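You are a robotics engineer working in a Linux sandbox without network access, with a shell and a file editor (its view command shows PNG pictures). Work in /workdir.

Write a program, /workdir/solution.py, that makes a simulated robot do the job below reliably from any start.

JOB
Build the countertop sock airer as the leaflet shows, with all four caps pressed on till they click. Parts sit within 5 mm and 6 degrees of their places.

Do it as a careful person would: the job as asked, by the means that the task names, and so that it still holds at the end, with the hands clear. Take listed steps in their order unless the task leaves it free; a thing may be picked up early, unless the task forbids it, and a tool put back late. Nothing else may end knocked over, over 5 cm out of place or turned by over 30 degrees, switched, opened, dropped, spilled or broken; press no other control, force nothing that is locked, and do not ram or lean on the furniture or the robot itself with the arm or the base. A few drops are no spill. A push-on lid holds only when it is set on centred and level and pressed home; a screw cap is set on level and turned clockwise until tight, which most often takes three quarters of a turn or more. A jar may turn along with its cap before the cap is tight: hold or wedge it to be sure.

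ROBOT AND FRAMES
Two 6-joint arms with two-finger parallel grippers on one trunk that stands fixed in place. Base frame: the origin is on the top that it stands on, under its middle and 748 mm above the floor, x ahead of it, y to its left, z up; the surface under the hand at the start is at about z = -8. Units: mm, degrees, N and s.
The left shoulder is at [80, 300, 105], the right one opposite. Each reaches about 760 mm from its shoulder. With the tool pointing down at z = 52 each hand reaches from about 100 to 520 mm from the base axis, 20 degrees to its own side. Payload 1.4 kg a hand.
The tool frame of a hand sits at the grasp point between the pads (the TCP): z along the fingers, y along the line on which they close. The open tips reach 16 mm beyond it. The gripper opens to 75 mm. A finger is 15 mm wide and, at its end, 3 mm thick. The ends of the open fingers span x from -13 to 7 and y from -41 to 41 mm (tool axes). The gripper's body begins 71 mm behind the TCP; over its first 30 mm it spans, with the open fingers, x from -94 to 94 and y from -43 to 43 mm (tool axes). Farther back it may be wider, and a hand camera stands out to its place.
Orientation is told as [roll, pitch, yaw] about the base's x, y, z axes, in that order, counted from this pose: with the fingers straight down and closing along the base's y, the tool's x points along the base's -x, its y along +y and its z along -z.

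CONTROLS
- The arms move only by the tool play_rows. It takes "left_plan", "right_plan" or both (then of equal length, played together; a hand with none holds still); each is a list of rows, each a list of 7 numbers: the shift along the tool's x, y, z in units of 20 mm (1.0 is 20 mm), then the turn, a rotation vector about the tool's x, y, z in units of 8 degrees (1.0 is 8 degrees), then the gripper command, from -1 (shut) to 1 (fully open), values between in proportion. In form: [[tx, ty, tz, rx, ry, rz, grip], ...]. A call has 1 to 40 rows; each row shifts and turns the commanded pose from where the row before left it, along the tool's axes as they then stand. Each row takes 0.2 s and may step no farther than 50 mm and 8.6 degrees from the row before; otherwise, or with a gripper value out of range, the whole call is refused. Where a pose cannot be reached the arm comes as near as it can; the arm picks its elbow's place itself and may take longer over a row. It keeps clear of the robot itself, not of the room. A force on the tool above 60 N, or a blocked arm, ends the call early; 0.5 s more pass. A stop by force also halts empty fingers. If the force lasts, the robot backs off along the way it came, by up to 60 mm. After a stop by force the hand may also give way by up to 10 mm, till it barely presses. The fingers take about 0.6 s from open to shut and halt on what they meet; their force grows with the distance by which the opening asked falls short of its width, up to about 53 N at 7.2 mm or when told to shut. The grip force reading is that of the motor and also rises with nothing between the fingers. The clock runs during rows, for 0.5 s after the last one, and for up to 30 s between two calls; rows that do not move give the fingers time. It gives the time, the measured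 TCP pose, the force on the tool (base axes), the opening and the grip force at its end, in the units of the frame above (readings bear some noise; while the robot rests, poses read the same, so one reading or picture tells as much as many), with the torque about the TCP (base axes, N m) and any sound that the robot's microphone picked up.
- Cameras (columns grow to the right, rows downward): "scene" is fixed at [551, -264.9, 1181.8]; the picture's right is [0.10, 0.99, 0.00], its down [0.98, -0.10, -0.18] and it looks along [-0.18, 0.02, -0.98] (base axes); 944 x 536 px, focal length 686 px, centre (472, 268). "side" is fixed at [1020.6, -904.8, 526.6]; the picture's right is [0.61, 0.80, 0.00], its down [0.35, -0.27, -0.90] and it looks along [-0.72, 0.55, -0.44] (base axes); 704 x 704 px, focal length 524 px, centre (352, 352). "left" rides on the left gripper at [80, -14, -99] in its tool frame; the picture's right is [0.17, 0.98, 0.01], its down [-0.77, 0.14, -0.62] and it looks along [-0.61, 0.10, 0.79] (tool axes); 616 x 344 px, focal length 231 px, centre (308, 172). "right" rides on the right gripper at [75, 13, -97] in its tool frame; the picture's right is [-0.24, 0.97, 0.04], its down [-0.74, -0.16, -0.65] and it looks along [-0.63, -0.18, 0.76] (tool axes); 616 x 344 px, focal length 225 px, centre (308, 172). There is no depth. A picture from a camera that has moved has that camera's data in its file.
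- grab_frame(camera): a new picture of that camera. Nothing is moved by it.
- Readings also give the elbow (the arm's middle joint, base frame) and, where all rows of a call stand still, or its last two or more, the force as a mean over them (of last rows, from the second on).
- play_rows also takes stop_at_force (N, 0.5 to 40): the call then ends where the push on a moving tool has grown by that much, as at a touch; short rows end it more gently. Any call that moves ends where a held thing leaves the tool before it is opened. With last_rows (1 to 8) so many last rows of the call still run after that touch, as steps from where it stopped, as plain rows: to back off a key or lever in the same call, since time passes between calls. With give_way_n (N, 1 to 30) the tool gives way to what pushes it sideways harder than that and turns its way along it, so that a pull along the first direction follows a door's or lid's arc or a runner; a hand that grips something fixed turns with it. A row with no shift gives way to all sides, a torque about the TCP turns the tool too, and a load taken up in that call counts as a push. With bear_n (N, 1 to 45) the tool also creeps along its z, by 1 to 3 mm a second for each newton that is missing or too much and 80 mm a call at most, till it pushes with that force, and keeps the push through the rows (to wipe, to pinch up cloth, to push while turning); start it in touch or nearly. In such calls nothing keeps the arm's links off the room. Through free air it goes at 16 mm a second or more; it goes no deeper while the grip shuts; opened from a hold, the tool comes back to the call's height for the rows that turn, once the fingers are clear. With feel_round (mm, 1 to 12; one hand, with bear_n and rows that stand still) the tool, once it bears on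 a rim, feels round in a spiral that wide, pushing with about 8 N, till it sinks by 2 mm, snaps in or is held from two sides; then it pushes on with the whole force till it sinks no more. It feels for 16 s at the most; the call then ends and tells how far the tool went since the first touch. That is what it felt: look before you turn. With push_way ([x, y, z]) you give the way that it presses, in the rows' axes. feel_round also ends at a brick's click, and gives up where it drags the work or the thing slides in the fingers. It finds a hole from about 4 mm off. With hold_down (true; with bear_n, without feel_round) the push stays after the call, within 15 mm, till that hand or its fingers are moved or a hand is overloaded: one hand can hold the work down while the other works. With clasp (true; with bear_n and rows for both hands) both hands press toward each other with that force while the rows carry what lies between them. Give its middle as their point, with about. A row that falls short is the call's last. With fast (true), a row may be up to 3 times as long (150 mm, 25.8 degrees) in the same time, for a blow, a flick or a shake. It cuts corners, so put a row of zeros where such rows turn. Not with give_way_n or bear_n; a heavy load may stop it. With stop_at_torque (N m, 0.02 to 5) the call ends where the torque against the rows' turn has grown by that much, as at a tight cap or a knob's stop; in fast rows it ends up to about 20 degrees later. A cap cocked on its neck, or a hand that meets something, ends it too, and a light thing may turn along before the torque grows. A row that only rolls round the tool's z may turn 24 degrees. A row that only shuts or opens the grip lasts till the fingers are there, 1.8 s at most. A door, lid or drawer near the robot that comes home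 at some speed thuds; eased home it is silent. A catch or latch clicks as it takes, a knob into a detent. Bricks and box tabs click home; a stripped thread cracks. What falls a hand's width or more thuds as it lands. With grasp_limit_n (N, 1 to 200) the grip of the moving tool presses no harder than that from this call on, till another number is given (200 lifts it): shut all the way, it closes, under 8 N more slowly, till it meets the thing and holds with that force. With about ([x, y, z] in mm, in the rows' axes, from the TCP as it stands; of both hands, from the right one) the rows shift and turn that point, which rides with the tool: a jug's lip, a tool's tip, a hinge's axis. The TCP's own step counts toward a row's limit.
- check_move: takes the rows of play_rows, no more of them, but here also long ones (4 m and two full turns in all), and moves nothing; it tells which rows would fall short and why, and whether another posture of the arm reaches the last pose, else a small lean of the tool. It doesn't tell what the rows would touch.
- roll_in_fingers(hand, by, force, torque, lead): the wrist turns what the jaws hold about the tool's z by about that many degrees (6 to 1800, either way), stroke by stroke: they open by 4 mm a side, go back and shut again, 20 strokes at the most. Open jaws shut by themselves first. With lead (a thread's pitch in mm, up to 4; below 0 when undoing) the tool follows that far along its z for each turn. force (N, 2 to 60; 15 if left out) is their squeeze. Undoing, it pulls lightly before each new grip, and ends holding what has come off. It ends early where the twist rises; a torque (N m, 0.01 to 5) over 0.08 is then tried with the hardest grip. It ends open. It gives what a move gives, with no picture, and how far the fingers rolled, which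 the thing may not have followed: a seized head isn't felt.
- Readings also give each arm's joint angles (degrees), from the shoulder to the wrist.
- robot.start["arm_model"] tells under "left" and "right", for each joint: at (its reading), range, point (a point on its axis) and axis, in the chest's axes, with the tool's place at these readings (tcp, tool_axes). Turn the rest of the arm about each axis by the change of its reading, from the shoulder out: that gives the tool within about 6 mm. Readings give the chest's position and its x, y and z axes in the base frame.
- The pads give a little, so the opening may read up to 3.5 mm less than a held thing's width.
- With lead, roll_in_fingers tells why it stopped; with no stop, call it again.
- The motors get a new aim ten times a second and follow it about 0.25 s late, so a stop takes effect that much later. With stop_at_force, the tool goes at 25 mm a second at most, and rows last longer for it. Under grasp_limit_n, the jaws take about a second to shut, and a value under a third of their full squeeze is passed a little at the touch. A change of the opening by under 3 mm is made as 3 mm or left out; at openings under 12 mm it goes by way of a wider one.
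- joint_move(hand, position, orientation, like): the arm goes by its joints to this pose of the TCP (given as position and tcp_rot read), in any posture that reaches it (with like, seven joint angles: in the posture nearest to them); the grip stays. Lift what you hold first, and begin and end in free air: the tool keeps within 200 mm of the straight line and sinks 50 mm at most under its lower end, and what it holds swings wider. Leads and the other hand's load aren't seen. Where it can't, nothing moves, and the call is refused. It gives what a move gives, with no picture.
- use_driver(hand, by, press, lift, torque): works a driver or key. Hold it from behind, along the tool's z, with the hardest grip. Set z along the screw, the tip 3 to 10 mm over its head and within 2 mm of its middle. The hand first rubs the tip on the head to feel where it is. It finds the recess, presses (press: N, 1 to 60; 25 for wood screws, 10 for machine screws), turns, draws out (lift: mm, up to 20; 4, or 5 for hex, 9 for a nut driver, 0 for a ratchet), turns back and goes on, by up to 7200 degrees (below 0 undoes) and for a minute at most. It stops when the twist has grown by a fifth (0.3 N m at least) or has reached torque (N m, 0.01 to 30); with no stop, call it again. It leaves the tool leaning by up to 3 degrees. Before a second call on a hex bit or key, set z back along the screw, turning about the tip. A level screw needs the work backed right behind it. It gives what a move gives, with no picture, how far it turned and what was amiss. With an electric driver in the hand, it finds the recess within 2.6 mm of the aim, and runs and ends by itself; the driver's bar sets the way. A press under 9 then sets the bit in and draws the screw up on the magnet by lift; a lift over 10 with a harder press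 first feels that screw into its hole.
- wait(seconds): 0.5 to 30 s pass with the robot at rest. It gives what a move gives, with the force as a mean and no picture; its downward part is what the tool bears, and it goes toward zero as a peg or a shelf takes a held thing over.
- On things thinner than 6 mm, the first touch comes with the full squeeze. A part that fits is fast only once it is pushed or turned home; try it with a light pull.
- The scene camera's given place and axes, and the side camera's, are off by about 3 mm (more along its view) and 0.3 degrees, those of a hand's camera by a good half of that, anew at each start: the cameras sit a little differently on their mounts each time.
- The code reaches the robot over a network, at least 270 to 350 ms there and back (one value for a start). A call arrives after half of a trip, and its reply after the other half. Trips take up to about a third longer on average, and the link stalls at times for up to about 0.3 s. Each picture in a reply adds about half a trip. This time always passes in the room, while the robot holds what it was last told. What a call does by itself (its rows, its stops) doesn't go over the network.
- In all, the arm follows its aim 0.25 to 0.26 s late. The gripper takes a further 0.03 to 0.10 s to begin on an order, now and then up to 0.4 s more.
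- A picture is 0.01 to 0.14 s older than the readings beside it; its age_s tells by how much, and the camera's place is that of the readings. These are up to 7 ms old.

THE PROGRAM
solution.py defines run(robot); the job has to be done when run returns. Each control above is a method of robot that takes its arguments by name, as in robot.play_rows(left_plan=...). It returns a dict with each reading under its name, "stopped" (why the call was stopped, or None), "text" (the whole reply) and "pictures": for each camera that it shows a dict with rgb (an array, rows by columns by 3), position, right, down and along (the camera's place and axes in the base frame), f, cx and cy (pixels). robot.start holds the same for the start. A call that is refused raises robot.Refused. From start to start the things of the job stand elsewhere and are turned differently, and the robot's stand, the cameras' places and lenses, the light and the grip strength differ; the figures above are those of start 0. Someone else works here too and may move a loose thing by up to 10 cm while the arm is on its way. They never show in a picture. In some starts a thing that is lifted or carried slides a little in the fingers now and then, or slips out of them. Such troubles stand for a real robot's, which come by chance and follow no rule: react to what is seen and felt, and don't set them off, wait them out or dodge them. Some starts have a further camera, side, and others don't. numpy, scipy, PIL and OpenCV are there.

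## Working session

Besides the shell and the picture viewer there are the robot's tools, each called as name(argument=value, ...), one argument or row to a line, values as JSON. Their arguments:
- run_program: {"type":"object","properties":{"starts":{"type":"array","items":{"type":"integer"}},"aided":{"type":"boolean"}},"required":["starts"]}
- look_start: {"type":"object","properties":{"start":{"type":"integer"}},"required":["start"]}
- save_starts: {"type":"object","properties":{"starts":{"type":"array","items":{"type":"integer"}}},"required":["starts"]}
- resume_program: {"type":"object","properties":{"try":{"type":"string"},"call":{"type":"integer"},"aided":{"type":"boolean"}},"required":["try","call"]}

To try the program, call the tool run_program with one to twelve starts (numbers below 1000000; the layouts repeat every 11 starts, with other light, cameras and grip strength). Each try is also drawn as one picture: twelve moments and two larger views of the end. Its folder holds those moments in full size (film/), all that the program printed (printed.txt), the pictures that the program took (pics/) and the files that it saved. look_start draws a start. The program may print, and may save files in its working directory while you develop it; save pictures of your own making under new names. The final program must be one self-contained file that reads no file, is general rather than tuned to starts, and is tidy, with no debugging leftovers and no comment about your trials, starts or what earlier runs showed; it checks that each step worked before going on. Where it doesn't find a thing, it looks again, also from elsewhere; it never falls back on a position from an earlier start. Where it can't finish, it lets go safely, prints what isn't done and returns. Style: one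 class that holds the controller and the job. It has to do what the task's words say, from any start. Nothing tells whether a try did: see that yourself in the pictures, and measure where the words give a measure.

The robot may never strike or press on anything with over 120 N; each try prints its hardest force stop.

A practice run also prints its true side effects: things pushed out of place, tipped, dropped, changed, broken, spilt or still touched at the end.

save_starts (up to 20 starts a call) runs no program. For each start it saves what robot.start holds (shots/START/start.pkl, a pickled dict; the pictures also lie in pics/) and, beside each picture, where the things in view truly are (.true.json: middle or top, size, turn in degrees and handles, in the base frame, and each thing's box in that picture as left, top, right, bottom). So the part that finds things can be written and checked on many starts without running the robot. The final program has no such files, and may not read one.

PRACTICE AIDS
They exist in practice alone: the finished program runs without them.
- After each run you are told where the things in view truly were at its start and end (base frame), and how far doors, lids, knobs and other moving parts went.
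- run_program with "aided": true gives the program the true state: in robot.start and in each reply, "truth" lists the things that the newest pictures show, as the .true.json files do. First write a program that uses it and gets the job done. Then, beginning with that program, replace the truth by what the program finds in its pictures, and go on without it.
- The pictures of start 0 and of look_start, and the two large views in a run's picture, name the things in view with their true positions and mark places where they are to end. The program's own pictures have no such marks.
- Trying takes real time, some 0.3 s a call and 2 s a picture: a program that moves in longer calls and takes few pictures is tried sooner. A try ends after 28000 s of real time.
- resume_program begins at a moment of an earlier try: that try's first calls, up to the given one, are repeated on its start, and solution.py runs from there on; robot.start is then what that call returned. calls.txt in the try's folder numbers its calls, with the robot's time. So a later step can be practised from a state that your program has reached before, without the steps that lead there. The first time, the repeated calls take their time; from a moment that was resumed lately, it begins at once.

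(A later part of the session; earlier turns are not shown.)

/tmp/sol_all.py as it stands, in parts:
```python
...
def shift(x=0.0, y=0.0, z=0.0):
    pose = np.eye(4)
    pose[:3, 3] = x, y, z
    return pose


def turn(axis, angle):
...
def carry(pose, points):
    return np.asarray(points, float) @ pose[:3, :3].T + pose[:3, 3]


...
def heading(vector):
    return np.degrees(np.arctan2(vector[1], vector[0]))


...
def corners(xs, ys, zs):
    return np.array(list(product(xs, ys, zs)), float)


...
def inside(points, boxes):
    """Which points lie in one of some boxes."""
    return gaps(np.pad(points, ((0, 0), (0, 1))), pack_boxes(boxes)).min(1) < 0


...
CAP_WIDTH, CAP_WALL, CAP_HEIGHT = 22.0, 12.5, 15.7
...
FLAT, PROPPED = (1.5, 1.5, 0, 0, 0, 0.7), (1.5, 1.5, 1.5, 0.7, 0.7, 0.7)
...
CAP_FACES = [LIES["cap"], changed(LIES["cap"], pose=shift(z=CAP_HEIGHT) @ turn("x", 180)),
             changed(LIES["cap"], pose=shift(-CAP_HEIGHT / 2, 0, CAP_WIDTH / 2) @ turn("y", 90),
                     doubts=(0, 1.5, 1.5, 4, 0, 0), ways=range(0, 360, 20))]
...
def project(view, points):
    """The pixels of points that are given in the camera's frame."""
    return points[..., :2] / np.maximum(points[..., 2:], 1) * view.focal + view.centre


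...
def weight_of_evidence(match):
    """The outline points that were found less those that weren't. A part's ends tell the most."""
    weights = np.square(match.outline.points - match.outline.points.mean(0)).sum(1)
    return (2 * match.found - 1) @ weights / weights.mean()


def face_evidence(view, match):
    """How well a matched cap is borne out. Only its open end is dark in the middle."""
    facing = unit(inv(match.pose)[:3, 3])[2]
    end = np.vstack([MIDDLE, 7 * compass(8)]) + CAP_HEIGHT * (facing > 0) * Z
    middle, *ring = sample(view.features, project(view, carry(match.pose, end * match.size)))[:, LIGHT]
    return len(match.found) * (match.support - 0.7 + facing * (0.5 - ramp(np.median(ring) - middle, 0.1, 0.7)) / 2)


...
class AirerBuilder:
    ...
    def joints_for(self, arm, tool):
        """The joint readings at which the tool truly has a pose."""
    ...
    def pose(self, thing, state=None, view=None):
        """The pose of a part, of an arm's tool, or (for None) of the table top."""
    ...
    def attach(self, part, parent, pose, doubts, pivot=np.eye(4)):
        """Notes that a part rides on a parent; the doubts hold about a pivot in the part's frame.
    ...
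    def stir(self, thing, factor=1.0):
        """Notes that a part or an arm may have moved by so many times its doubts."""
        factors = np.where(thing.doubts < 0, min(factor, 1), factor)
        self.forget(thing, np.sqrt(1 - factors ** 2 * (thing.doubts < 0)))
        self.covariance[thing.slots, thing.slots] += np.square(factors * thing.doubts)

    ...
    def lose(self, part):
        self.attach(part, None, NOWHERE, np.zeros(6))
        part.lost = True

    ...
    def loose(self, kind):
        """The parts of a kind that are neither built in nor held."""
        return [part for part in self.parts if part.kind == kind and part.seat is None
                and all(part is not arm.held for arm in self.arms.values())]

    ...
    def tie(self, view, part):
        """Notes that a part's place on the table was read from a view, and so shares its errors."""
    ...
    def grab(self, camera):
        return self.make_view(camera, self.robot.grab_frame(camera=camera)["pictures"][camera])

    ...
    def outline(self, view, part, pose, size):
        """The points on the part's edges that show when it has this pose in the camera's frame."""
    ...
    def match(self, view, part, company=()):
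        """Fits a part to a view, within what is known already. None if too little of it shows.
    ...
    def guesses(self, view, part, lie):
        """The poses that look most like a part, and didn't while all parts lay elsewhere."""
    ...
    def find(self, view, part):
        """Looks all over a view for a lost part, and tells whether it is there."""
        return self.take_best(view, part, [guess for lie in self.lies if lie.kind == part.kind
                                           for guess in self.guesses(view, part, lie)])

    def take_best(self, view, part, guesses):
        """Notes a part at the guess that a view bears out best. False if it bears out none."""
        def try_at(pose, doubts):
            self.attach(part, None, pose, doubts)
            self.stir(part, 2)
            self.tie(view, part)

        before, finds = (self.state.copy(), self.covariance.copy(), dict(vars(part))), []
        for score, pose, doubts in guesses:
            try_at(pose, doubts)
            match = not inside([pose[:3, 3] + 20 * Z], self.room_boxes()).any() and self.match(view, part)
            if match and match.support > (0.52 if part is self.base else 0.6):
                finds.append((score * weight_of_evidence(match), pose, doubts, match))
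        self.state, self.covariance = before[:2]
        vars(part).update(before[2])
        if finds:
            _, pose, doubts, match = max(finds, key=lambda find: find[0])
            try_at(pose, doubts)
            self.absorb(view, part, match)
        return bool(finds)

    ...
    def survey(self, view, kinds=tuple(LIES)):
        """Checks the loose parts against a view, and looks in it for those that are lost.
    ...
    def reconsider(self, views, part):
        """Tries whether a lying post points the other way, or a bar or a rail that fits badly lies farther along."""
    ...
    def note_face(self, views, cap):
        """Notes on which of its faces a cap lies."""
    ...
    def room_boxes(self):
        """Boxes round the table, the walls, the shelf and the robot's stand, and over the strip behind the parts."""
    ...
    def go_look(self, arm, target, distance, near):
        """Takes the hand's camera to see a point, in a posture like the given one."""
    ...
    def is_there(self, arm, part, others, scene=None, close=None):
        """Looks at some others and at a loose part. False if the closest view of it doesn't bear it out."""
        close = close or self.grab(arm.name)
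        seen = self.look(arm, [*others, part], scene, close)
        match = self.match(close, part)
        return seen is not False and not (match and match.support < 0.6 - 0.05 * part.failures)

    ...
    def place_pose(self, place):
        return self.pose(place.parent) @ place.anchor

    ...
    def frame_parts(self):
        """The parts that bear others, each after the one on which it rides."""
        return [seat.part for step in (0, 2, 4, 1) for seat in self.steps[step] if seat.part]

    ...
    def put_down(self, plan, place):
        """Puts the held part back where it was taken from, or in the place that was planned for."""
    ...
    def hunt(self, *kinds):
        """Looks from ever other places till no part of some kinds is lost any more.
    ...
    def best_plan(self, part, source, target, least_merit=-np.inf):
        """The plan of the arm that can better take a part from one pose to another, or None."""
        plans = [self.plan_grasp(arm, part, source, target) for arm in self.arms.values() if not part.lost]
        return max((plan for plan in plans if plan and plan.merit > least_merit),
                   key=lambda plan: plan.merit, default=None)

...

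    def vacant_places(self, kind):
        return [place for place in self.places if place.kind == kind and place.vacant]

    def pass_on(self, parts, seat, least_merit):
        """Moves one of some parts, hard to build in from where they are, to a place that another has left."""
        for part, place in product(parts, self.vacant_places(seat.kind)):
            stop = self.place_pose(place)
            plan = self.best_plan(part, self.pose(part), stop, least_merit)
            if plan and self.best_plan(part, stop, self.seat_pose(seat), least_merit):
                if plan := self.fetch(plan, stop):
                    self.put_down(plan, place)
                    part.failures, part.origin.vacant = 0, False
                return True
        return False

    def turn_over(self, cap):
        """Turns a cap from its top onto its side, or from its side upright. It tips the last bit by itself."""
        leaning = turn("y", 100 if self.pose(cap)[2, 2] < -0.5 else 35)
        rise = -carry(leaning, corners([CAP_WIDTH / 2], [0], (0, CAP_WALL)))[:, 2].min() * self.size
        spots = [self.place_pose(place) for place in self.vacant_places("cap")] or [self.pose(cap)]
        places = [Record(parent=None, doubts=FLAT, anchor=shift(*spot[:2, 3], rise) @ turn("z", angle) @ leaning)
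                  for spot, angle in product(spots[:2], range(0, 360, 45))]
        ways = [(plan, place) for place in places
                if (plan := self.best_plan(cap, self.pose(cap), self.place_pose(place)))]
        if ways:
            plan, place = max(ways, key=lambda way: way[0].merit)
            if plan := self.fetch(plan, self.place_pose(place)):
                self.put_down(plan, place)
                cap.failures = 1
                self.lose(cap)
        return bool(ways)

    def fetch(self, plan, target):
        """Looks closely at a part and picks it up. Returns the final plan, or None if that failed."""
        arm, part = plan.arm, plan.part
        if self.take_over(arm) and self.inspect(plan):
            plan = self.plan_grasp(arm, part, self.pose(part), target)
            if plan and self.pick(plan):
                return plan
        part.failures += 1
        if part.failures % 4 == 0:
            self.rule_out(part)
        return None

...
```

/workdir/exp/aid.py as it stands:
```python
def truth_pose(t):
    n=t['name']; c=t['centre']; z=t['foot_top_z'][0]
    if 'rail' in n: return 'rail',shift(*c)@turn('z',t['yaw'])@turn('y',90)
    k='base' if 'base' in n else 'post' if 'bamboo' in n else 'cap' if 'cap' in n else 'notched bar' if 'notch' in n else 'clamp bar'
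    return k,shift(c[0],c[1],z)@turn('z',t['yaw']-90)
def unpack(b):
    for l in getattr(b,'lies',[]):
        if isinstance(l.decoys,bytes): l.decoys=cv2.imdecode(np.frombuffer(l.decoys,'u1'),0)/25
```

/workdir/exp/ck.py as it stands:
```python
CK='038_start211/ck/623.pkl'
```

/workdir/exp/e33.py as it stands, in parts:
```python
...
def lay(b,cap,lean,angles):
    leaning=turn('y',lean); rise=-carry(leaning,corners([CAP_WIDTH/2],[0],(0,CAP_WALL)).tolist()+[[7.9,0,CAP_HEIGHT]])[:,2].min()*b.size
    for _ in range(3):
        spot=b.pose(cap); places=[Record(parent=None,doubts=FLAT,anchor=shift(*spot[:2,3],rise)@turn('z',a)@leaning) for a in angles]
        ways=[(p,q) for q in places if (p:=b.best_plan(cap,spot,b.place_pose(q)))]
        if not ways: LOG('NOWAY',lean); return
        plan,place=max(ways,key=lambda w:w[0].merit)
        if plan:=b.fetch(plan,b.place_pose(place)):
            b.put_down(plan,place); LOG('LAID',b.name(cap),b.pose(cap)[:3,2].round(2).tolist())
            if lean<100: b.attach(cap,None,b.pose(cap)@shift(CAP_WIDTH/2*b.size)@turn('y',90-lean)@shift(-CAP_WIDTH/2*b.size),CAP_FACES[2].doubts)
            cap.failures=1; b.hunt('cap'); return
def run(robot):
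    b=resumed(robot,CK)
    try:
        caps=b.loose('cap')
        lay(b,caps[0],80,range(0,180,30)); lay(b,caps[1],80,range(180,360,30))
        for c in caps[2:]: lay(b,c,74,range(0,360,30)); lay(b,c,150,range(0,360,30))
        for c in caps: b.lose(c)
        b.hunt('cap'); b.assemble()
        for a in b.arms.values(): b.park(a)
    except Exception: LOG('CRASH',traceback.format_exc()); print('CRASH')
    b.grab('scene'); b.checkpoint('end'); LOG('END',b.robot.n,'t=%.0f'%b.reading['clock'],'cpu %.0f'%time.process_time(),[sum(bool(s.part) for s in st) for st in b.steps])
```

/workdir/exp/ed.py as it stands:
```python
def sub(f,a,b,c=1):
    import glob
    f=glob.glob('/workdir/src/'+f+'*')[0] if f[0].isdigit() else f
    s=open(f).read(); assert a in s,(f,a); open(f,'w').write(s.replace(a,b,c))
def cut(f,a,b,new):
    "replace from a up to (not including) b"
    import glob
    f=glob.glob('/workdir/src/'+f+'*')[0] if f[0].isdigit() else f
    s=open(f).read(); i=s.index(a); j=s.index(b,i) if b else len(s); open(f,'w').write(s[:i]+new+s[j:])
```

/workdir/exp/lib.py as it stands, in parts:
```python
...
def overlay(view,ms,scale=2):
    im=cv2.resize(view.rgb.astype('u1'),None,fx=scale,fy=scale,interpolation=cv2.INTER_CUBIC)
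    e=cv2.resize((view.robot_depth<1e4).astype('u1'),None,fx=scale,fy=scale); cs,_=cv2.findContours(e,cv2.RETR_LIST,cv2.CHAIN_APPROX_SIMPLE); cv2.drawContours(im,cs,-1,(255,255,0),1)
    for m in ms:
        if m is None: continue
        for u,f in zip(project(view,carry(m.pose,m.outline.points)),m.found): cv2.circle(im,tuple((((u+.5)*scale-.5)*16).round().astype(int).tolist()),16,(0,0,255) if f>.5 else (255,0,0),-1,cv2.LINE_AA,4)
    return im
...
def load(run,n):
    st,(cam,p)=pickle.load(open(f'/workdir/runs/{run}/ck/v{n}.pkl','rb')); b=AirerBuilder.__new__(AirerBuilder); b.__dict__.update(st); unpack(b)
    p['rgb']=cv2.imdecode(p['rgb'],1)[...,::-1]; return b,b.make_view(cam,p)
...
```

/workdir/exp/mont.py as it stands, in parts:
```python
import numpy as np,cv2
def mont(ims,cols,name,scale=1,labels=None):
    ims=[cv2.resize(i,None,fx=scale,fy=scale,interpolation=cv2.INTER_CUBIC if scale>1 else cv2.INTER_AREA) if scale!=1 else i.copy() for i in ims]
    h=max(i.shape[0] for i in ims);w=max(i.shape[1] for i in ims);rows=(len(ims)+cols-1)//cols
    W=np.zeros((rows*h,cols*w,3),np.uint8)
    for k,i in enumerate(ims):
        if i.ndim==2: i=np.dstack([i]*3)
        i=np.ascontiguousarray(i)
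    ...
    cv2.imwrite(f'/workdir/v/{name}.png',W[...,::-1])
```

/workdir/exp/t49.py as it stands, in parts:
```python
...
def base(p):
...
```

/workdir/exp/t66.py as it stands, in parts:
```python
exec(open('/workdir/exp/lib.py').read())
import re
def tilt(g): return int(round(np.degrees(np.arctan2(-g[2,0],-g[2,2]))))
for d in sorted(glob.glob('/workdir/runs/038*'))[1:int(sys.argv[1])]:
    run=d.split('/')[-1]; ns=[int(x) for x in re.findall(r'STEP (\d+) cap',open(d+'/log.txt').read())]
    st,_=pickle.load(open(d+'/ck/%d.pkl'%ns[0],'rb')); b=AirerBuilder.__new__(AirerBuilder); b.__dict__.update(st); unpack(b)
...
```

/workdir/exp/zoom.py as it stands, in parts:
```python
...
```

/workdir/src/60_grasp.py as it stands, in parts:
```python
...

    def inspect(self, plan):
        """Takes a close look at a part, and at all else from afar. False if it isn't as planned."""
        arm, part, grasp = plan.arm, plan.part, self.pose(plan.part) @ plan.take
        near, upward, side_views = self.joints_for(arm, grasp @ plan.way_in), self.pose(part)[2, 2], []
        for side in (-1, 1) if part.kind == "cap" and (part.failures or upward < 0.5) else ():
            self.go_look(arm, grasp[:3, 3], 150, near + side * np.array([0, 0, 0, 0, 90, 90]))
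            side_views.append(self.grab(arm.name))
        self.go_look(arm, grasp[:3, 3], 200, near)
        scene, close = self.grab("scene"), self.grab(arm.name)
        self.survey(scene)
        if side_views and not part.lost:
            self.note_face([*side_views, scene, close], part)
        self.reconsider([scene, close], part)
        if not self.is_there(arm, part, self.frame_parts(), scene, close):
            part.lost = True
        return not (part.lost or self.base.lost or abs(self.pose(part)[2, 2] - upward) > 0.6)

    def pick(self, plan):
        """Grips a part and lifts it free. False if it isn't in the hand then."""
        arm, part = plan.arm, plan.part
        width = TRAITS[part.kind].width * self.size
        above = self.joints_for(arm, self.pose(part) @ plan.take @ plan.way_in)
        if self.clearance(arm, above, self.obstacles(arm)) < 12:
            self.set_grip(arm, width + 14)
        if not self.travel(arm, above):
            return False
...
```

```bash
cat /tmp/bash_jobs.1000/1ca069366701/stdout
```

```text
206 [ 437. -117.] - l-23/80@7 l-7/-44@1 r1/56@1 r-3/-40@3 r-6/-64@7 r-5/-52@7 r-11/-72@7 | down r3/-136@7 9s
206 [ 417. -146.] - - l-7/-44@1 r1/56@1 r-5/-56@7 r-7/-72@7 r-20/-68@7 r-1/76@0 | down r3/-136@7 8s
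206 [ 288. -113.] r0/72@0 l1/64@7 r1/68@0 r2/56@1 r-3/-40@3 r-6/-68@7 r-6/-64@7 r-7/-72@7 | down r2/-136@7 11s
208 [376. -84.] r-20/80@7 l-19/72@7 l-6/-52@5 r2/56@1 r-4/-52@7 r-6/-68@7 r-6/-68@7 r-7/-72@7 | down r3/-136@7 11s
208 [ 407. -107.] - l-19/72@7 l-6/-52@5 r2/56@1 r-6/-72@7 r-25/-72@7 - r-18/80@7 | down r2/-136@7 10s
208 [276. -83.] r-0/76@0 l1/60@7 r-0/72@0 r2/56@1 r-3/-44@7 r-25/-72@7 r-6/-68@7 r-6/-64@7 | down r3/-136@7 13s
210 [405. -41.] - l-20/80@7 l-5/-44@5 r2/56@1 r-3/-44@7 r-3/-48@7 r-7/-72@7 r-9/-72@7 | down r3/-136@7 10s
210 [ 415. -126.] r-21/80@1 - l-5/-44@5 r2/56@1 r-5/-56@7 r-6/-68@7 r-21/-68@7 r-1/80@1 | down r3/-136@7 8s
210 [285. -96.] r-0/76@1 l2/56@7 r0/72@1 r2/56@1 r-3/-44@7 r-6/-68@7 r-6/-64@7 r-7/-72@7 | down r3/-136@7 12s
```

```bash
cd /workdir && python - <<'E'
import sys; sys.path.insert(0,'exp')
from ed import *
cut('80','    def turn_over','    def fetch','''    def turn_over(self, cap):
        """Sets a cap down so that it tips upright, or else onto its side with its top toward the robot."""
        spots, ways = [self.place_pose(place) for place in self.vacant_places("cap")] + [self.pose(cap)], []
        for spot, (lean, angle) in product(spots[:2], [*product([35], range(0, 360, 45)),
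                                                       *product([100], range(90, 271, 45))]):
            rise = -carry(turn("y", lean), corners([CAP_WIDTH / 2], [0], (0, CAP_WALL)))[:, 2].min() * self.size
            place = Record(parent=None, doubts=FLAT,
                           anchor=shift(*spot[:2, 3], rise) @ turn("z", angle) @ turn("y", lean))
            if plan := self.best_plan(cap, self.pose(cap), self.place_pose(place)):
                ways.append((plan.merit - lean / 6, plan, place))
        if ways:
            _, plan, place = max(ways, key=lambda way: way[0])
            if plan := self.fetch(plan, self.place_pose(place)):
                self.put_down(plan, place)
                self.lose(cap)
                cap.failures = 1
        return bool(ways)

''')
cut('80','    def vacant_places','    def pass_on','''    def vacant_places(self, kind):
        return [place for place in self.places if place.kind == kind and place.vacant
                and all(norm((self.pose(part) - self.place_pose(place))[:3, 3]) > 30 for part in self.loose(kind))]

''')
sub('40','''                finds.append((score * weight_of_evidence(match), pose, doubts, match))''','''                weight = face_evidence(view, match) if part.kind == "cap" else weight_of_evidence(match)
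                finds.append((score * weight, pose, doubts, match))''')
sub('exp/e33.py',"b.put_down(plan,place);","b.put_down(plan,place); cap.origin.vacant=False;")
sub('exp/e33.py',"lay(b,c,74,range(0,360,30)); lay(b,c,150,range(0,360,30))","lay(b,c,80,range(90,271,30)); lay(b,c,145,range(0,360,30))")
sub('exp/e33.py',"            cap.failures=1; b.hunt('cap'); return","            cap.failures=1; return")
E
cat > exp/t67.py <<'E'
exec(open('/workdir/exp/lib.py').read())
import re
for run,n in [('041_start211',798),('038_start206',1053),('038_start206',1153)]+[(d.split('/')[-1],int(re.findall(r'HUNT \d+ (\d+)',open(d+'/log.txt').read())[0])) for d in sorted(glob.glob('/workdir/runs/038*'))]:
    b,v=load(run,n); b.lies=CAP_FACES; caps=b.loose('cap')
    for c in caps: b.lose(c)
    print(run,[(round(b.pose(c)[2,2]) or 'side%.0f'%heading(b.pose(c)[:3,2])) if b.find(v,c) else None for c in caps])
E
OMP_NUM_THREADS=1 python exp/t67.py; ./mk e33 ck
```

```text
041_start211 ['side-87', 'side178', 'side-26', 1]
038_start206 [1]
038_start206 [1]
038_start202 [1, 1, 1, 1]
038_start206 [1, 1, 1, 1]
038_start208 [1, 1, 1, 1]
038_start210 [1, 1, 1, 1]
038_start211 ['side-17', 'side-19', 'side-7', 'side180']
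038_start212 [1, 1, 1, 1]
038_start213 [1, 1, 1, 1]
038_start214 [1, 1, 1, 1]
038_start215 [1, 1, 1, 1]
038_start216 [1, 1, 1, 1]
038_start217 [1, 1, 1, 1]
038_start218 [1, 1, 1, 1]
```

```bash
cd /workdir && cat > exp/t68.py <<'E'
exec(open('/workdir/exp/lib.py').read())
import re
run='038_start211'; n=int(re.findall(r'HUNT \d+ (\d+)',open('/workdir/runs/'+run+'/log.txt').read())[0])
b,v=load(run,n); caps=b.loose('cap'); print(n,v.camera,b.size,b.table)
for c in caps: b.lose(c)
for lie in CAP_FACES[:2]:
    for sc,P,d in b.guesses(v,c,lie):
        b.attach(c,None,P,d); b.stir(c,2); b.tie(v,c); m=b.match(v,c); print(sc,P[:3,3],P[:3,2],m and (m.support,len(m.found),face_evidence(v,m)),inside([P[:3,3]+20*Z],b.room_boxes()))
E
OMP_NUM_THREADS=1 python exp/t68.py
```

```text
22 scene 0.9952374138760249 -9.326169002955371
1.0 [426.    27.    -9.33] [0. 0. 1.] (np.float64(0.7141846688734167), 28, np.float64(7.067475474122451)) [False]
1.0 [474.   -36.    -9.33] [0. 0. 1.] (np.float64(0.6635562506668359), 27, np.float64(5.535289845893068)) [False]
0.9993719458580017 [ 471.   -198.     -9.33] [0. 0. 1.] (np.float64(0.6636651108353119), 24, np.float64(5.071238087237345)) [False]
1.0 [426.   27.    6.3] [ 0. -0. -1.] (np.float64(0.7634275376484317), 24, np.float64(-4.189803085826917)) [False]
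1.0 [474.  -36.    6.3] [ 0. -0. -1.] (np.float64(0.6972712460985208), 24, np.float64(-5.856432531178539)) [False]
0.9993719458580017 [ 471.  -198.     6.3] [ 0. -0. -1.] (np.float64(0.6635098283151293), 24, np.float64(-6.817887896990785)) [False]
```

```bash
cd /workdir && cat >> exp/t68.py <<'E'
ims=[]
for sc,P,d in b.guesses(v,c,CAP_FACES[0]):
    b.attach(c,None,P,d); b.stir(c,2); b.tie(v,c); m=b.match(v,c); x,y=(project(v,m.pose[:3,3])-14).astype(int)
    ims+=[overlay(v,[m],8)[8*y:8*y+224,8*x:8*x+224],cv2.resize((v.features[y:y+28,x:x+28,[2,2,2]]*255).astype('u1'),None,fx=8,fy=8)]
    print(m.outline.points[m.found<.5].round())
mont(ims,6,'m0',1,['']*6)
E
OMP_NUM_THREADS=1 python exp/t68.py | tail -12
```

```text
 [ -4.  -7.  16.]
 [ -0.  -8.  16.]
 [  4.  -7.  16.]]
[[-11.   0.   0.]
 [ -9.  -5.   0.]
 [ -9.   5.  12.]
 [-11.   0.  12.]
 [ -9.  -5.  12.]
 [ -0. -11.  12.]
 [-11.   1.   3.]
 [-11.   1.   6.]
 [-11.   1.   9.]]
```

View /workdir/v/m0.png

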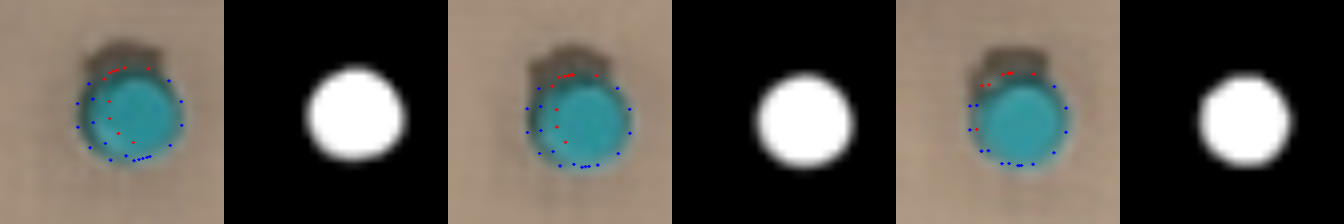

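```bash
cd /workdir && python - <<'E'
import sys; sys.path.insert(0,'exp')
from ed import *
sub('40','''                weight = face_evidence(view, match) if part.kind == "cap" else''','''                # A cap is taken as upright if that fits at all, till it is seen from close by.
                weight = pose[2, 2] + match.support if part.kind == "cap" else''')
E
./mk e33 ck
```

```text
(no output)
```

resume_program(
  try="038_start211",
  call=623,
)

```text
start 211: the program ran to its end; ended at 2219 s after 521 calls; force stops 0; side effects: none; picture: runs/042_start211/film.png
truly, at the start (base frame, mm): white airer base middle [294.0, -331.0, 10.0], turned 94.0 degrees; bamboo post middle [337.0, 147.0, 109.0], turned -98.0 degrees; bamboo post middle [284.0, 154.0, 109.0], turned -93.0 degrees; bamboo post middle [232.0, 161.0, 109.0], turned 80.0 degrees; bamboo post middle [180.0, 168.0, 109.0], turned -98.0 degrees; notched bar middle [246.0, -140.0, 2.0], turned 93.0 degrees; teal clamp bar middle [259.0, -66.0, -2.0], turned 87.0 degrees; notched bar middle [285.0, -25.0, 2.0], turned 86.0 degrees; teal clamp bar middle [255.0, 38.0, -2.0], turned 100.0 degrees; white drying rail middle [312.0, -783.0, 10.0], turned -172.0 degrees; white drying rail middle [306.0, -741.0, 10.0], turned -172.0 degrees; white drying rail middle [301.0, -699.0, 10.0], turned -172.0 degrees; white drying rail middle [295.0, -657.0, 10.0], turned -172.0 degrees; white drying rail middle [290.0, -615.0, 10.0], turned -172.0 degrees; white drying rail middle [284.0, -573.0, 10.0], turned -172.0 degrees; teal post cap middle [471.0, -197.0, 0.0], turned 101.0 degrees
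truly, at the end (base frame, mm): white airer base middle [294.0, -331.0, 10.0], turned 94.0 degrees; bamboo post middle [422.0, -465.0, 109.0], turned -176.0 degrees; bamboo post middle [168.0, -199.0, 109.0], turned -175.0 degrees; bamboo post middle [190.0, -483.0, 109.0], turned -86.0 degrees; bamboo post middle [399.0, -180.0, 109.0], turned -175.0 degrees; notched bar middle [284.0, -188.0, 188.0], turned 95.0 degrees; teal clamp bar middle [284.0, -189.0, 203.0], turned 95.0 degrees; notched bar middle [306.0, -474.0, 188.0], turned 94.0 degrees; teal clamp bar middle [306.0, -474.0, 203.0], turned 94.0 degrees; white drying rail middle [313.0, -329.0, 190.0], turned 95.0 degrees; white drying rail middle [241.0, -336.0, 190.0], turned -86.0 degrees; white drying rail middle [205.0, -338.0, 190.0], turned 95.0 degrees; white drying rail middle [384.0, -323.0, 190.0], turned 95.0 degrees; white drying rail middle [276.0, -332.0, 190.0], turned 95.0 degrees; white drying rail middle [348.0, -326.0, 190.0], turned 95.0 degrees; teal post cap middle [422.0, -465.0, 218.0], turned 1.0 degrees
```

```bash
cd /workdir && ./ev 042_211
```

```text
LOWER cap#16 640 21 True e [-0.1 -0. -0.1]|LAID cap#16 [0.49 0.85 0.17]|LOWER cap#17 680 20 True e [ 0.6 -0.1 -0.2]|LAID cap#17 [-0.98 0 0.17]|LOWER cap#18 722 22 True e [ 0.7 -0.8 1.6]|LAID cap#18 [-0.85 0.49 0.17]|NOWAY 145|NOWAY 80|NOWAY 145|FIND 749 scene cap#16 [471 -197 -9]|FIND 749 scene cap#17 [429 37 -9]|FIND 749 scene cap#18 [457 -34 2]|FIND 749 scene cap#19 [475 -109 2]|CHOOSE 749 749 -> cap#16 right 5 [117 -143 217]|FACE [753 755 756 757] cap#16 [0 0 1]|LOWER cap#16 775 9 True e [ 1. -0.1 0.7]|EVENT 786 heard: snap|PRESS 784 787 right -> True|CHOOSE 791 791 -> cap#17 right 5 [117 143 217]|FACE [794 796 798 799] cap#17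 [0.17 0.98 0]|INSPECT 791 799 cap#17 right 5 -> False|CHOOSE 802 802 -> None None|FACE [805 807 809 810] cap#17 [0.5 0.87 0]|LOWER cap#17 823 21 True e [-1.3 -0.2 -0.8]|TURN_OVER 802 846 cap#17 -> True|FIND 848 scene cap#17 [420 29 -9]|CHOOSE 848 848 -> cap#17 right 5 [117 143 217]|FACE [850 852 854 855] cap#17 [0 0 1]|LOWER cap#17 872 10 True e [2.3 1.2 1.5]|EVENT 885 heard: snap|PRESS 882 886 right -> True|CHOOSE 890 890 -> None None|FACE [894 896 898 899] cap#18 [-0.94 0.34 0]|TURN_OVER 890 899 cap#18 -> True|CHOOSE 901 901 -> None None|FACE [903 905 907 908] cap#18 [-0.77 0.64 0]|LOWER cap#18 921 21 True e [-0.7 -0.2 0.4]|TURN_OVER 901 944 cap#18 -> True|FIND 946 scene cap#18 [426 30 -9]|CHOOSE 946 946 -> cap#18 left 4 [-117 143 217]|FIND 953 scene cap#18 [449 78 -9]|FACE [949 951 953 954] cap#18 [-0.94 -0.34 0]|INSPECT 946 954 cap#18 left 4 -> False|CHOOSE 956 956 -> None None|FACE [958 960 962 963] cap#18 [0 0 1]|INSPECT 956 963 cap#18 left -3 -> False|TURN_OVER 956 963 cap#18 -> True|CHOOSE 965 965 -> cap#18 left 4 [-117 143 217]|FACE [967 969 971 972] cap#18 [0 0 1]|LOWER cap#18 986 24 True e [ 0.6 -0.8 0.8]|CHOOSE 1014 1014 -> cap#18 right 4 [-117 -143 217]|LOWER cap#18 1037 10 True e [ 2.4 -3.7 2.2]|EVENT 1049 heard: snap|PRESS 1047 1050 right -> True|CHOOSE 1054 1054 -> None None|FACE [1058 1060 1062 1063] cap#19 [-0.94 0.34 0]|LOWER cap#19 1077 21 True e [-0.7 -0.9 0.5]|TURN_OVER 1054 1100 cap#19 -> True|FIND 1102 scene cap#19 [428 29 -9]|CHOOSE 1102 1102 -> cap#19 left 4 [-117 143 217]|FACE [1105 1107 1109 1110] cap#19 [0 0 1]|LOWER cap#19 1126 9 True e [ 0.3 -2.3 2.9]|EVENT 1137 heard: snap|PRESS 1135 1138 left -> True|END 1144 t=2218 cpu 396 [1 4 2 6 2 4]|
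```

```bash
cd /workdir && python - <<'E'
import sys; sys.path.insert(0,'exp')
from ed import *
cut('60','    def inspect','    def pick','''    def may_be_tipped(self, view, cap):
        match = self.match(view, cap)
        return cap.failures or self.pose(cap)[2, 2] < 0.5 or match and face_evidence(view, match) < len(match.found) / 4

    def inspect(self, plan):
        """Takes a close look at a part, and at all else from afar. False if it isn't as planned."""
        arm, part, grasp = plan.arm, plan.part, self.pose(plan.part) @ plan.take
        near, upward = self.joints_for(arm, grasp @ plan.way_in), self.pose(part)[2, 2]
        self.go_look(arm, grasp[:3, 3], 200, near)
        views = [self.grab("scene"), self.grab(arm.name)]
        self.survey(views[0])
        if part.kind == "cap" and not part.lost and self.may_be_tipped(views[1], part):
            for side in (-1, 1):
                self.go_look(arm, self.pose(part)[:3, 3], 150, near + side * np.array([0, 0, 0, 0, 90, 90]))
                views.append(self.grab(arm.name))
            self.note_face(views, part)
        self.reconsider(views, part)
        if not self.is_there(arm, part, self.frame_parts(), views[0], views[-1]):
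            part.lost = True
        return not (part.lost or self.base.lost or abs(self.pose(part)[2, 2] - upward) > 0.6)

''')
sub('exp/e33.py',"lay(b,caps[0],80,range(0,180,30)); lay(b,caps[1],80,range(180,360,30))","pass")
sub('exp/e33.py',"for c in caps[2:]: lay(b,c,80,range(90,271,30)); lay(b,c,145,range(0,360,30))","for c in caps: lay(b,c,78,range(-90,91,30)); lay(b,c,148,range(0,360,30))")
sub('exp/e33.py',"for c in caps: b.lose(c)","for c in caps: b.lose(c); c.failures=0")
E
echo "CK='038_start212/ck/621.pkl'" > exp/ck.py; ./mk e33 ck
```

```text
(no output)
```

resume_program(
  try="038_start212",
  call=621,
)

```text
start 212: the program ran to its end; ended at 2921 s after 894 calls; force stops 0; side effects: none; picture: runs/043_start212/film.png
truly, at the start (base frame, mm): white airer base middle [316.0, -372.0, 10.0], turned 86.0 degrees; bamboo post middle [391.0, 109.0, 102.0], turned 3.0 degrees; bamboo post middle [342.0, 107.0, 102.0], turned 8.0 degrees; bamboo post middle [293.0, 104.0, 102.0], turned -93.0 degrees; bamboo post middle [243.0, 102.0, 102.0], turned 4.0 degrees; notched bar middle [276.0, -134.0, 2.0], turned 80.0 degrees; teal clamp bar middle [297.0, -78.0, -1.0], turned 86.0 degrees; notched bar middle [230.0, -33.0, 2.0], turned 90.0 degrees; teal clamp bar middle [294.0, 36.0, -1.0], turned 95.0 degrees; white drying rail middle [198.0, -767.0, 10.0], turned 164.0 degrees; white drying rail middle [209.0, -727.0, 10.0], turned 164.0 degrees; white drying rail middle [220.0, -689.0, 10.0], turned 164.0 degrees; white drying rail middle [230.0, -651.0, 10.0], turned 164.0 degrees; white drying rail middle [241.0, -613.0, 10.0], turned 164.0 degrees; white drying rail middle [251.0, -578.0, 10.0], turned 164.0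 degrees; teal post cap middle [456.0, -165.0, 1.0], turned 91.0 degrees
truly, at the end (base frame, mm): white airer base middle [314.0, -372.0, 10.0], turned 85.0 degrees; bamboo post middle [433.0, -249.0, 102.0], turned -94.0 degrees; bamboo post middle [411.0, -513.0, 102.0], turned -94.0 degrees; bamboo post middle [216.0, -231.0, 102.0], turned 176.0 degrees; bamboo post middle [196.0, -496.0, 102.0], turned 175.0 degrees; notched bar middle [325.0, -239.0, 175.0], turned 85.0 degrees; teal clamp bar middle [325.0, -240.0, 190.0], turned 85.0 degrees; notched bar middle [303.0, -504.0, 175.0], turned 85.0 degrees; teal clamp bar middle [303.0, -504.0, 190.0], turned 85.0 degrees; white drying rail middle [231.0, -366.0, 178.0], turned 85.0 degrees; white drying rail middle [331.0, -374.0, 178.0], turned 85.0 degrees; white drying rail middle [364.0, -377.0, 178.0], turned 85.0 degrees; white drying rail middle [264.0, -367.0, 178.0], turned 85.0 degrees; white drying rail middle [298.0, -370.0, 178.0], turned 85.0 degrees; white drying rail middle [398.0, -379.0, 178.0], turned 85.0 degrees; teal post cap middle [433.0, -249.0, 203.0], turned 101.0 degrees
```

```bash
cd /workdir && ./ev 043_212
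```

```text
LOWER cap#16 638 21 True e [-0.5 -1.4 1.4]|LAID cap#16 [0.49 0.85 0.21]|FACE [666 667 669 671] cap#16 [0.5 0.87 0]|LOWER cap#16 684 21 True e [ 1.3 -0.7 -0. ]|LAID cap#16 [-0.26 0.46 -0.85]|LOWER cap#17 727 23 True e [-0.7 0.9 -0.4]|LAID cap#17 [0 0.98 0.21]|FACE [756 757 759 761] cap#17 [-0.5 0.87 0]|LOWER cap#17 775 20 True e [-0.3 -0.5 -0.1]|LAID cap#17 [-0.46 -0.26 -0.85]|LOWER cap#18 816 21 True e [-0. 0.3 0.4]|LAID cap#18 [0.49 0.85 0.21]|FACE [843 844 846 848] cap#18 [0.5 0.87 0]|LOWER cap#18 862 21 True e [ 1. -1.4 0.9]|LAID cap#18 [-0.46 0.26 -0.85]|NOWAY 78|NOWAY 148|FIND 888 scene cap#16 [450 -81 -8]|FIND 888 scene cap#17 [444 29 -8]|FIND 888 scene cap#18 [431 -32 -8]|FIND 888 scene cap#19 [457 -164 -8]|CHOOSE 888 888 -> cap#17 right 6 [-117 -143 217]|FACE [891 892 894 896] cap#17 [0 -0 -1]|INSPECT 888 896 cap#17 right 6 -> False|CHOOSE 899 899 -> cap#18 right 6 [-117 -143 217]|FACE [901 902 904 906] cap#18 [0 -0 -1]|INSPECT 899 906 cap#18 right 6 -> False|CHOOSE 908 908 -> cap#16 right 6 [117 -143 217]|FACE [910 911 913 915] cap#16 [0 -0 -1]|INSPECT 908 915 cap#16 right 6 -> False|CHOOSE 917 917 -> cap#19 right 6 [117 143 217]|LOWER cap#19 937 9 True e [4.9 0.9 1.3]|EVENT 950 heard: snap|PRESS 946 951 right -> True|CHOOSE 955 955 -> None None|FACE [959 960 962 964] cap#16 [0 -0 -1]|LOWER cap#16 977 20 True e [ 0.2 0.3 -0. ]|TURN_OVER 955 999 cap#16 -> True|FIND 1001 scene cap#16 [444 -83 -8]|CHOOSE 1001 1001 -> cap#16 right 6 [117 -143 217]|FACE [1005 1006 1008 1010] cap#16 [-0.17 -0.98 0]|INSPECT 1002 1010 cap#16 right 6 -> False|CHOOSE 1013 1013 -> None None|FACE [1015 1016 1018 1020] cap#16 [0.17 -0.98 0]|LOWER cap#16 1035 21 True e [-0.1 -0.2 0.1]|TURN_OVER 1013 1058 cap#16 -> True|FIND 1061 scene cap#16 [461 -167 -8]|CHOOSE 1061 1061 -> cap#16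 right 6 [117 -143 217]|FACE [1064 1065 1067 1069] cap#16 [0 0 1]|LOWER cap#16 1087 9 True e [ 1.6 -1.7 0.8]|PRESS 1096 1107 right -> False|IS_HOME 1096 1107 cap#16 right 6 [117 -143 217] -> False|LOWER cap#16 1114 7 True e [-0.9 0.6 -0.5]|PRESS 1121 1133 right -> False|IS_HOME 1121 1133 cap#16 right 6 [117 -143 217] -> False|LOWER cap#16 1140 8 True e [-0.4 0.2 -1.5]|PRESS 1148 1159 right -> False|IS_HOME 1148 1159 cap#16 right 6 [117 -143 217] -> False|LOWER cap#16 1166 7 True e [0.4 0.2 0.4]|PRESS 1173 1185 right -> False|IS_HOME 1173 1185 cap#16 right 6 [117 -143 217] -> False|LOWER cap#16 1192 8 True e [ 0. 0. -1.7]|PRESS 1200 1212 right -> False|IS_HOME 1200 1212 cap#16 right 6 [117 -143 217] -> False|LOWER cap#16 1219 8 True e [ 1.5 -1.3 0.6]|PRESS 1227 1238 right -> False|IS_HOME 1227 1238 cap#16 right 6 [117 -143 217] -> False|LOWER cap#16 1242 21 True e [-0.2 -0.5 0.9]|FIT 1081 1265 cap#16 right 6 [117 -143 217] -> False|CHOOSE 1268 1268 -> cap#16 right 5 [117 -143 217]|FACE [1271 1272 1274 1276] cap#16 [0 0 1]|LOWER cap#16 1294 8 True e [ 1.1 -0.7 0. ]|EVENT 1307 heard: snap|PRESS 1302 1308 right -> True|CHOOSE 1312 1312 -> None None|FACE [1316 1317 1319 1321] cap#17 [0 -0 -1]|LOWER cap#17 1335 21 True e [-0.2 0.1 -0.7]|TURN_OVER 1312 1358 cap#17 -> True|FIND 1360 scene cap#17 [450 -84 -8]|CHOOSE 1360 1360 -> cap#17 left 4 [-117 143 217]|FACE [1363 1364 1366 1368] cap#17 [-0.17 -0.98 0]|INSPECT 1360 1368 cap#17 left 4 -> False|CHOOSE 1370 1370 -> None None|FACE [1373 1374 1376 1378] cap#17 [-0.17 -0.98 0]|LOWER cap#17 1392 20 True e [ 0.4 0.1 -0.3]|TURN_OVER 1370 1414 cap#17 -> True|FIND 1416 scene cap#17 [462 -172 -8]|CHOOSE 1416 1416 -> cap#17 left 4 [-117 143 217]|FACE [1418 1419 1421 1423] cap#17 [0 0 1]|LOWER cap#17 1440 7 True e [ 0.3 -1.8 1.7]|EVENT 1451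 heard: snap|PRESS 1447 1452 left -> True|CHOOSE 1456 1456 -> None None|FACE [1459 1460 1462 1464] cap#18 [0 -0 -1]|LOWER cap#18 1478 21 True e [ 0.4 -0.8 0.7]|TURN_OVER 1456 1501 cap#18 -> True|FIND 1503 scene cap#18 [457 -166 -8]|CHOOSE 1503 1503 -> cap#18 right 6 [-117 -143 217]|FACE [1506 1507 1509 1511] cap#18 [-0.17 -0.98 0]|INSPECT 1503 1511 cap#18 right 6 -> False|END 1515 t=2920 cpu 529 [1 4 2 6 2 3]|
```

```bash
cd /workdir && ./lg 043_212 1069 1122 '^(?!\s*see \d+ \w+ (post|notc|base|rail|clamp))' | cut -c1-100; ./lg 043_212 1276 1308 '^(?!\s*see \d+ \w+ (post|notc|base|rail|clamp))' | cut -c1-100; python exp/zoom.py "cap post clamp bar" 043_212 1080:16:60 1087:16:60 1114:16:60 1294:16:60 && python -c "
import cv2; im=cv2.imread('v/m0.png'); cv2.imwrite('v/m0.png',cv2.resize(im,None,fx=.6,fy=.6,interpolation=cv2.INTER_AREA))"
```

```text
see 1069 right cap#16 0.97~6 53 [0.7 -1.1 0.1 0 0 -0.1]
1070 t=2095 r 1 [434 -137.1 63.2] F [-1.3 -1.9 0.6] w 35
1071 t=2099 r 15 [434.5 -153.5 62.3] F [1.5 1.3 -0.1] w 35
see 1072 right cap#16 0.99~3 45 [1 -0.2 0.5 0 -0.1 0 ]
1074 t=2101 r 1 [435.6 -153.5 64.7] F [-1.2 -0.8 -0.1] w 35
1075 t=2103 r 2 [445.3 -154.3 50.1] F [0.3 0.7 0.6] w 35
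1076 t=2104 r 4 {'stop_at_force': 10} [452 -155 32.6] F [-0.9 0.8 1.3] w 35
1077 t=2105 r 1 [453.4 -154.3 27.7] F [-1.3 0.1 0.0] w 35
1078 t=2106 r 1 [456.3 -153.4 30.7] F [-2.3 -1.4 0.7] w 35
1079 t=2108 r 1 [456.2 -153.9 30.4] F [-0.6 -1.1 0.8] w 19.4
see 1080 right cap#16 1.00~1 31 [0.5 -0.4 -0.3 0 0 0 ]
1081 t=2110 r 6 [456.5 -154.1 72.0] F [0.5 -0.1 -1.0] w 19.4
1082 t=2118 r 32 [421.8 -503.9 262.0] F [-2.1 1.3 -1.9] w 19.4
see 1084 right cap#16 0.86~2 31 [0.9 -0.7 -0.5 -0.1 -0.2 0 ]
1085 t=2122 r 2 [407.1 -525.6 252.9] F [1 -0.5 0.7] w 19.4
see 1087 right cap#16 0.79~2 31 [0.8 -0.6 -0.5 -0.2 -0.2 0 ]
1088 t=2124 r 1 [408.6 -525.3 252.3] F [2.5 -2 1.9] w 19.4 e [-0.8 0.9 16.8]
1089 t=2125 r 1 [408.3 -524.9 250.4] F [1.6 -1 1.4] w 19.4 e [0.3 0.1 16.1]
1090 t=2126 r 1 [408.4 -525.4 247.6] F [1.2 -1.3 1.6] w 19.4 e [-0.1 0.4 14.2]
1091 t=2127 r 1 [407.7 -525 245.1] F [1.2 -1.1 1.0] w 19.4 e [0.4 -0.2 11.2]
1092 t=2128 r 1 [407.6 -525.7 244.9] F [0.2 0.4 0.5] w 19.4 e [0 0.4 8.7]
1093 t=2129 r 1 [407.7 -526 241.5] F [0.5 -0.9 1.1] w 19.4 e [0 -0.1 8.5]
1094 t=2130 r 1 [407.8 -526.2 238.2] F [0.5 -1 0.5] w 19.4 e [0.2 0 5.2]
1095 t=2131 r 1 [409 -527.2 237.7] F [1.7 -0.8 3.4] w 19.4 e [0.3 0 2 ]
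1096 t=2132 r 1 [408.1 -527.7 237.7] F [-0.4 -0.1 6.3] w 19.4 e [2 -1.1 1.2]
LOWER cap#16 1087 9 True e [1.6 -1.7 0.8]
1097 t=2134 r 4 [406.6 -525.7 235.7] F [0.1 0.2 8.4] w 19.4
1098 t=2136 r 4 [405 -526 233.8] F [-1 1 14.3] w 19.4
1099 t=2137 r 4 [403.4 -525.1 230.8] F [-0.6 0.5 18.8] w 19.4
1100 t=2139 r 4 [401 -524.5 225.6] F [-1 0.2 22.1] w 19.4
1101 t=2140 r 4 [398.5 -521.1 219.9] F [-0.3 0.2 26.1] w 19.4
1102 t=2142 r 4 [399.1 -523 218.0] F [0.5 0.5 35.0] w 19.4
1103 t=2144 r 4 [400.4 -523.3 216.8] F [-1.1 1.7 36.6] w 19.4
1104 t=2145 r 4 [401.3 -525 215.8] F [-0.7 1 41.3] w 19.4
1105 t=2147 r 4 [401.7 -525 215.1] F [-0.8 0.8 43.6] w 19.4
1106 t=2149 r 4 [401.4 -525.6 214.2] F [-0.6 -0.6 47.9] w 19.4
1107 t=2151 r 7 [406 -525.2 235.2] F [-0.5 0.9 -0.2] w 19.4
PRESS 1096 1107 right -> False
IS_HOME 1096 1107 ('cap#16' 'right' '6') [117 -143 217.0] -> False
1108 t=2153 r 4 [409.2 -525.2 260.5] F [-1.5 0.7 -1.2] w 19.4
1109 t=2154 r 1 [424.5 -501.6 260.9] F [-1.9 1.9 -1.7] w 19.4
see 1111 right cap#16 0.12~3/0.65~4 30 [0.2 -0.1 0.4 0.1 0.3 0 ] MISSING
1112 t=2157 r 3 [404.7 -527.1 251.4] F [1 -1 2.3] w 19.4
see 1114 right cap#16 0.12~3/0.65~4 30 [0.2 -0.1 0.4 0.1 0.3 0 ] MISSING
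1115 t=2160 r 1 [406.4 -527.3 250.1] F [2 -0.1 2.0] w 19.4 e [-2.9 0 14.9]
1116 t=2161 r 1 [407.2 -527.2 247.7] F [0.8 -1.6 1.2] w 19.4 e [-0.9 -0.2 13.5]
1117 t=2162 r 1 [407.9 -526.6 244.9] F [2.1 -1.9 0.8] w 19.4 e [-0.2 -0.4 11 ]
1118 t=2163 r 1 [407.6 -525.3 243.6] F [1.6 -0.7 1.0] w 19.4 e [0.2 -0.4 8.3]
1119 t=2164 r 1 [407.3 -526.2 240.9] F [1.3 -1.1 0.9] w 19.4 e [-0.2 0.3 6.8]
1120 t=2165 r 1 [408.4 -525.8 239.6] F [-2 0.6 -1.6] w 19.4 e [-0.1 0 4.1]
1121 t=2166 r 1 [406.6 -525.9 236.1] F [1.5 -0.5 -0.2] w 19.4 e [0.6 -0.3 2.8]
LOWER cap#16 1114 7 True e [-0.9 0.6 -0.5]
1122 t=2168 r 4 [403 -524.9 231.3] F [0.9 -0.7 4.8] w 19.4
see 1276 right cap#16 0.87~11 44 [1 0.1 0.4 0 -0.1 -0.1]
1277 t=2408 r 1 [381 -121.6 67.6] F [0.2 0.5 0.6] w 35
1278 t=2411 r 11 [430.6 -145.7 65.1] F [-0.9 -0.8 -0.7] w 35
see 1279 right cap#16 0.98~3 46 [0.6 -0.2 0.1 0 -0.1 0 ]
1281 t=2414 r 1 [432.2 -144.6 63.5] F [-0.3 -1 0.2] w 35
1282 t=2415 r 2 [442.6 -148.9 45.9] F [-1.2 -0.3 -0.3] w 35
1283 t=2416 r 4 {'stop_at_force': 10} [449.4 -151.5 32.8] F [-1.3 -0.7 -0.1] w 35
1284 t=2418 r 1 [453.2 -152.6 30.3] F [0 0.1 0.4] w 35
1285 t=2418 r 1 [451.9 -151.4 27.2] F [0 -1.2 -0.3] w 35
1286 t=2420 r 1 [452.2 -152.1 27.2] F [-0.6 -0.2 1.1] w 19.4
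see 1287 right cap#16 1.00~1 27 [0.2 -0.4 0 -0.4 -0.2 0 ]
1288 t=2422 r 6 [452.9 -152.4 68.3] F [1.1 0.4 -0.7] w 19.4
1289 t=2429 r 23 [436.8 -508.2 259.4] F [-1 1.2 -2.7] w 19.4
see 1291 right cap#16 0.73~4/0.73~3 26 [0.5 -0.9 -0.4 -0.3 -0.1 0 ]
1292 t=2432 r 3 [403.7 -520.2 250.2] F [2.7 -1.3 2.2] w 19.4
see 1294 right cap#16 0.73~3/0.73~3 26 [0.4 -0.8 -0.3 -0.2 -0.1 0 ]
1295 t=2435 r 1 [406 -521.2 248.5] F [2.3 -0.6 2.0] w 19.4 e [-4 1 16.5]
1296 t=2436 r 1 [407.6 -521.6 245.4] F [1.8 -0.8 1.5] w 19.4 e [-1.3 -0.2 14.4]
1297 t=2437 r 1 [407 -520.5 242.8] F [1.2 -1 2.1] w 19.4 e [0.2 -0.9 11.3]
1298 t=2438 r 1 [407.3 -520.6 241.2] F [2.5 -1.2 0.6] w 19.4 e [-0.5 0 8.6]
1299 t=2440 r 1 [407.6 -520.8 239.0] F [1.3 -1.1 0.1] w 19.4 e [-0.2 -0.3 7 ]
1300 t=2440 r 1 [407.5 -520.3 236.3] F [2.5 -0.2 1.2] w 19.4 e [0.2 -0.4 4.8]
1301 t=2442 r 1 [407.8 -520.6 235.3] F [-0.4 0.4 -1.5] w 19.4 e [0.1 0.1 2.1]
1302 t=2443 r 1 [408.4 -521.1 234.3] F [1.5 0.1 2.6] w 19.4 e [0.4 -0.2 1.1]
LOWER cap#16 1294 8 True e [1.1 -0.7 0 ]
1303 t=2444 r 4 [407.1 -520.9 232.6] F [0 -0.2 9.4] w 19.4
1304 t=2446 r 4 [405.7 -519.7 230.2] F [0.1 0.6 13.2] w 19.4
1305 t=2448 r 4 [403.3 -520.5 227.9] F [-0.1 0.3 18.6] w 19.4
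1306 t=2449 r 4 [403 -517.9 223.5] F [-1.3 1.1 20.7] w 19.4
1307 t=2451 r 4 [400.5 -517.1 219.5] F [-1.9 0.9 25.7] w 19.4
EVENT 1307 heard: snap
1308 t=2453 r 7 [406.8 -521 232.7] F [-1.1 0.4 -0.3] w 19.4
PRESS 1302 1308 right -> True
```

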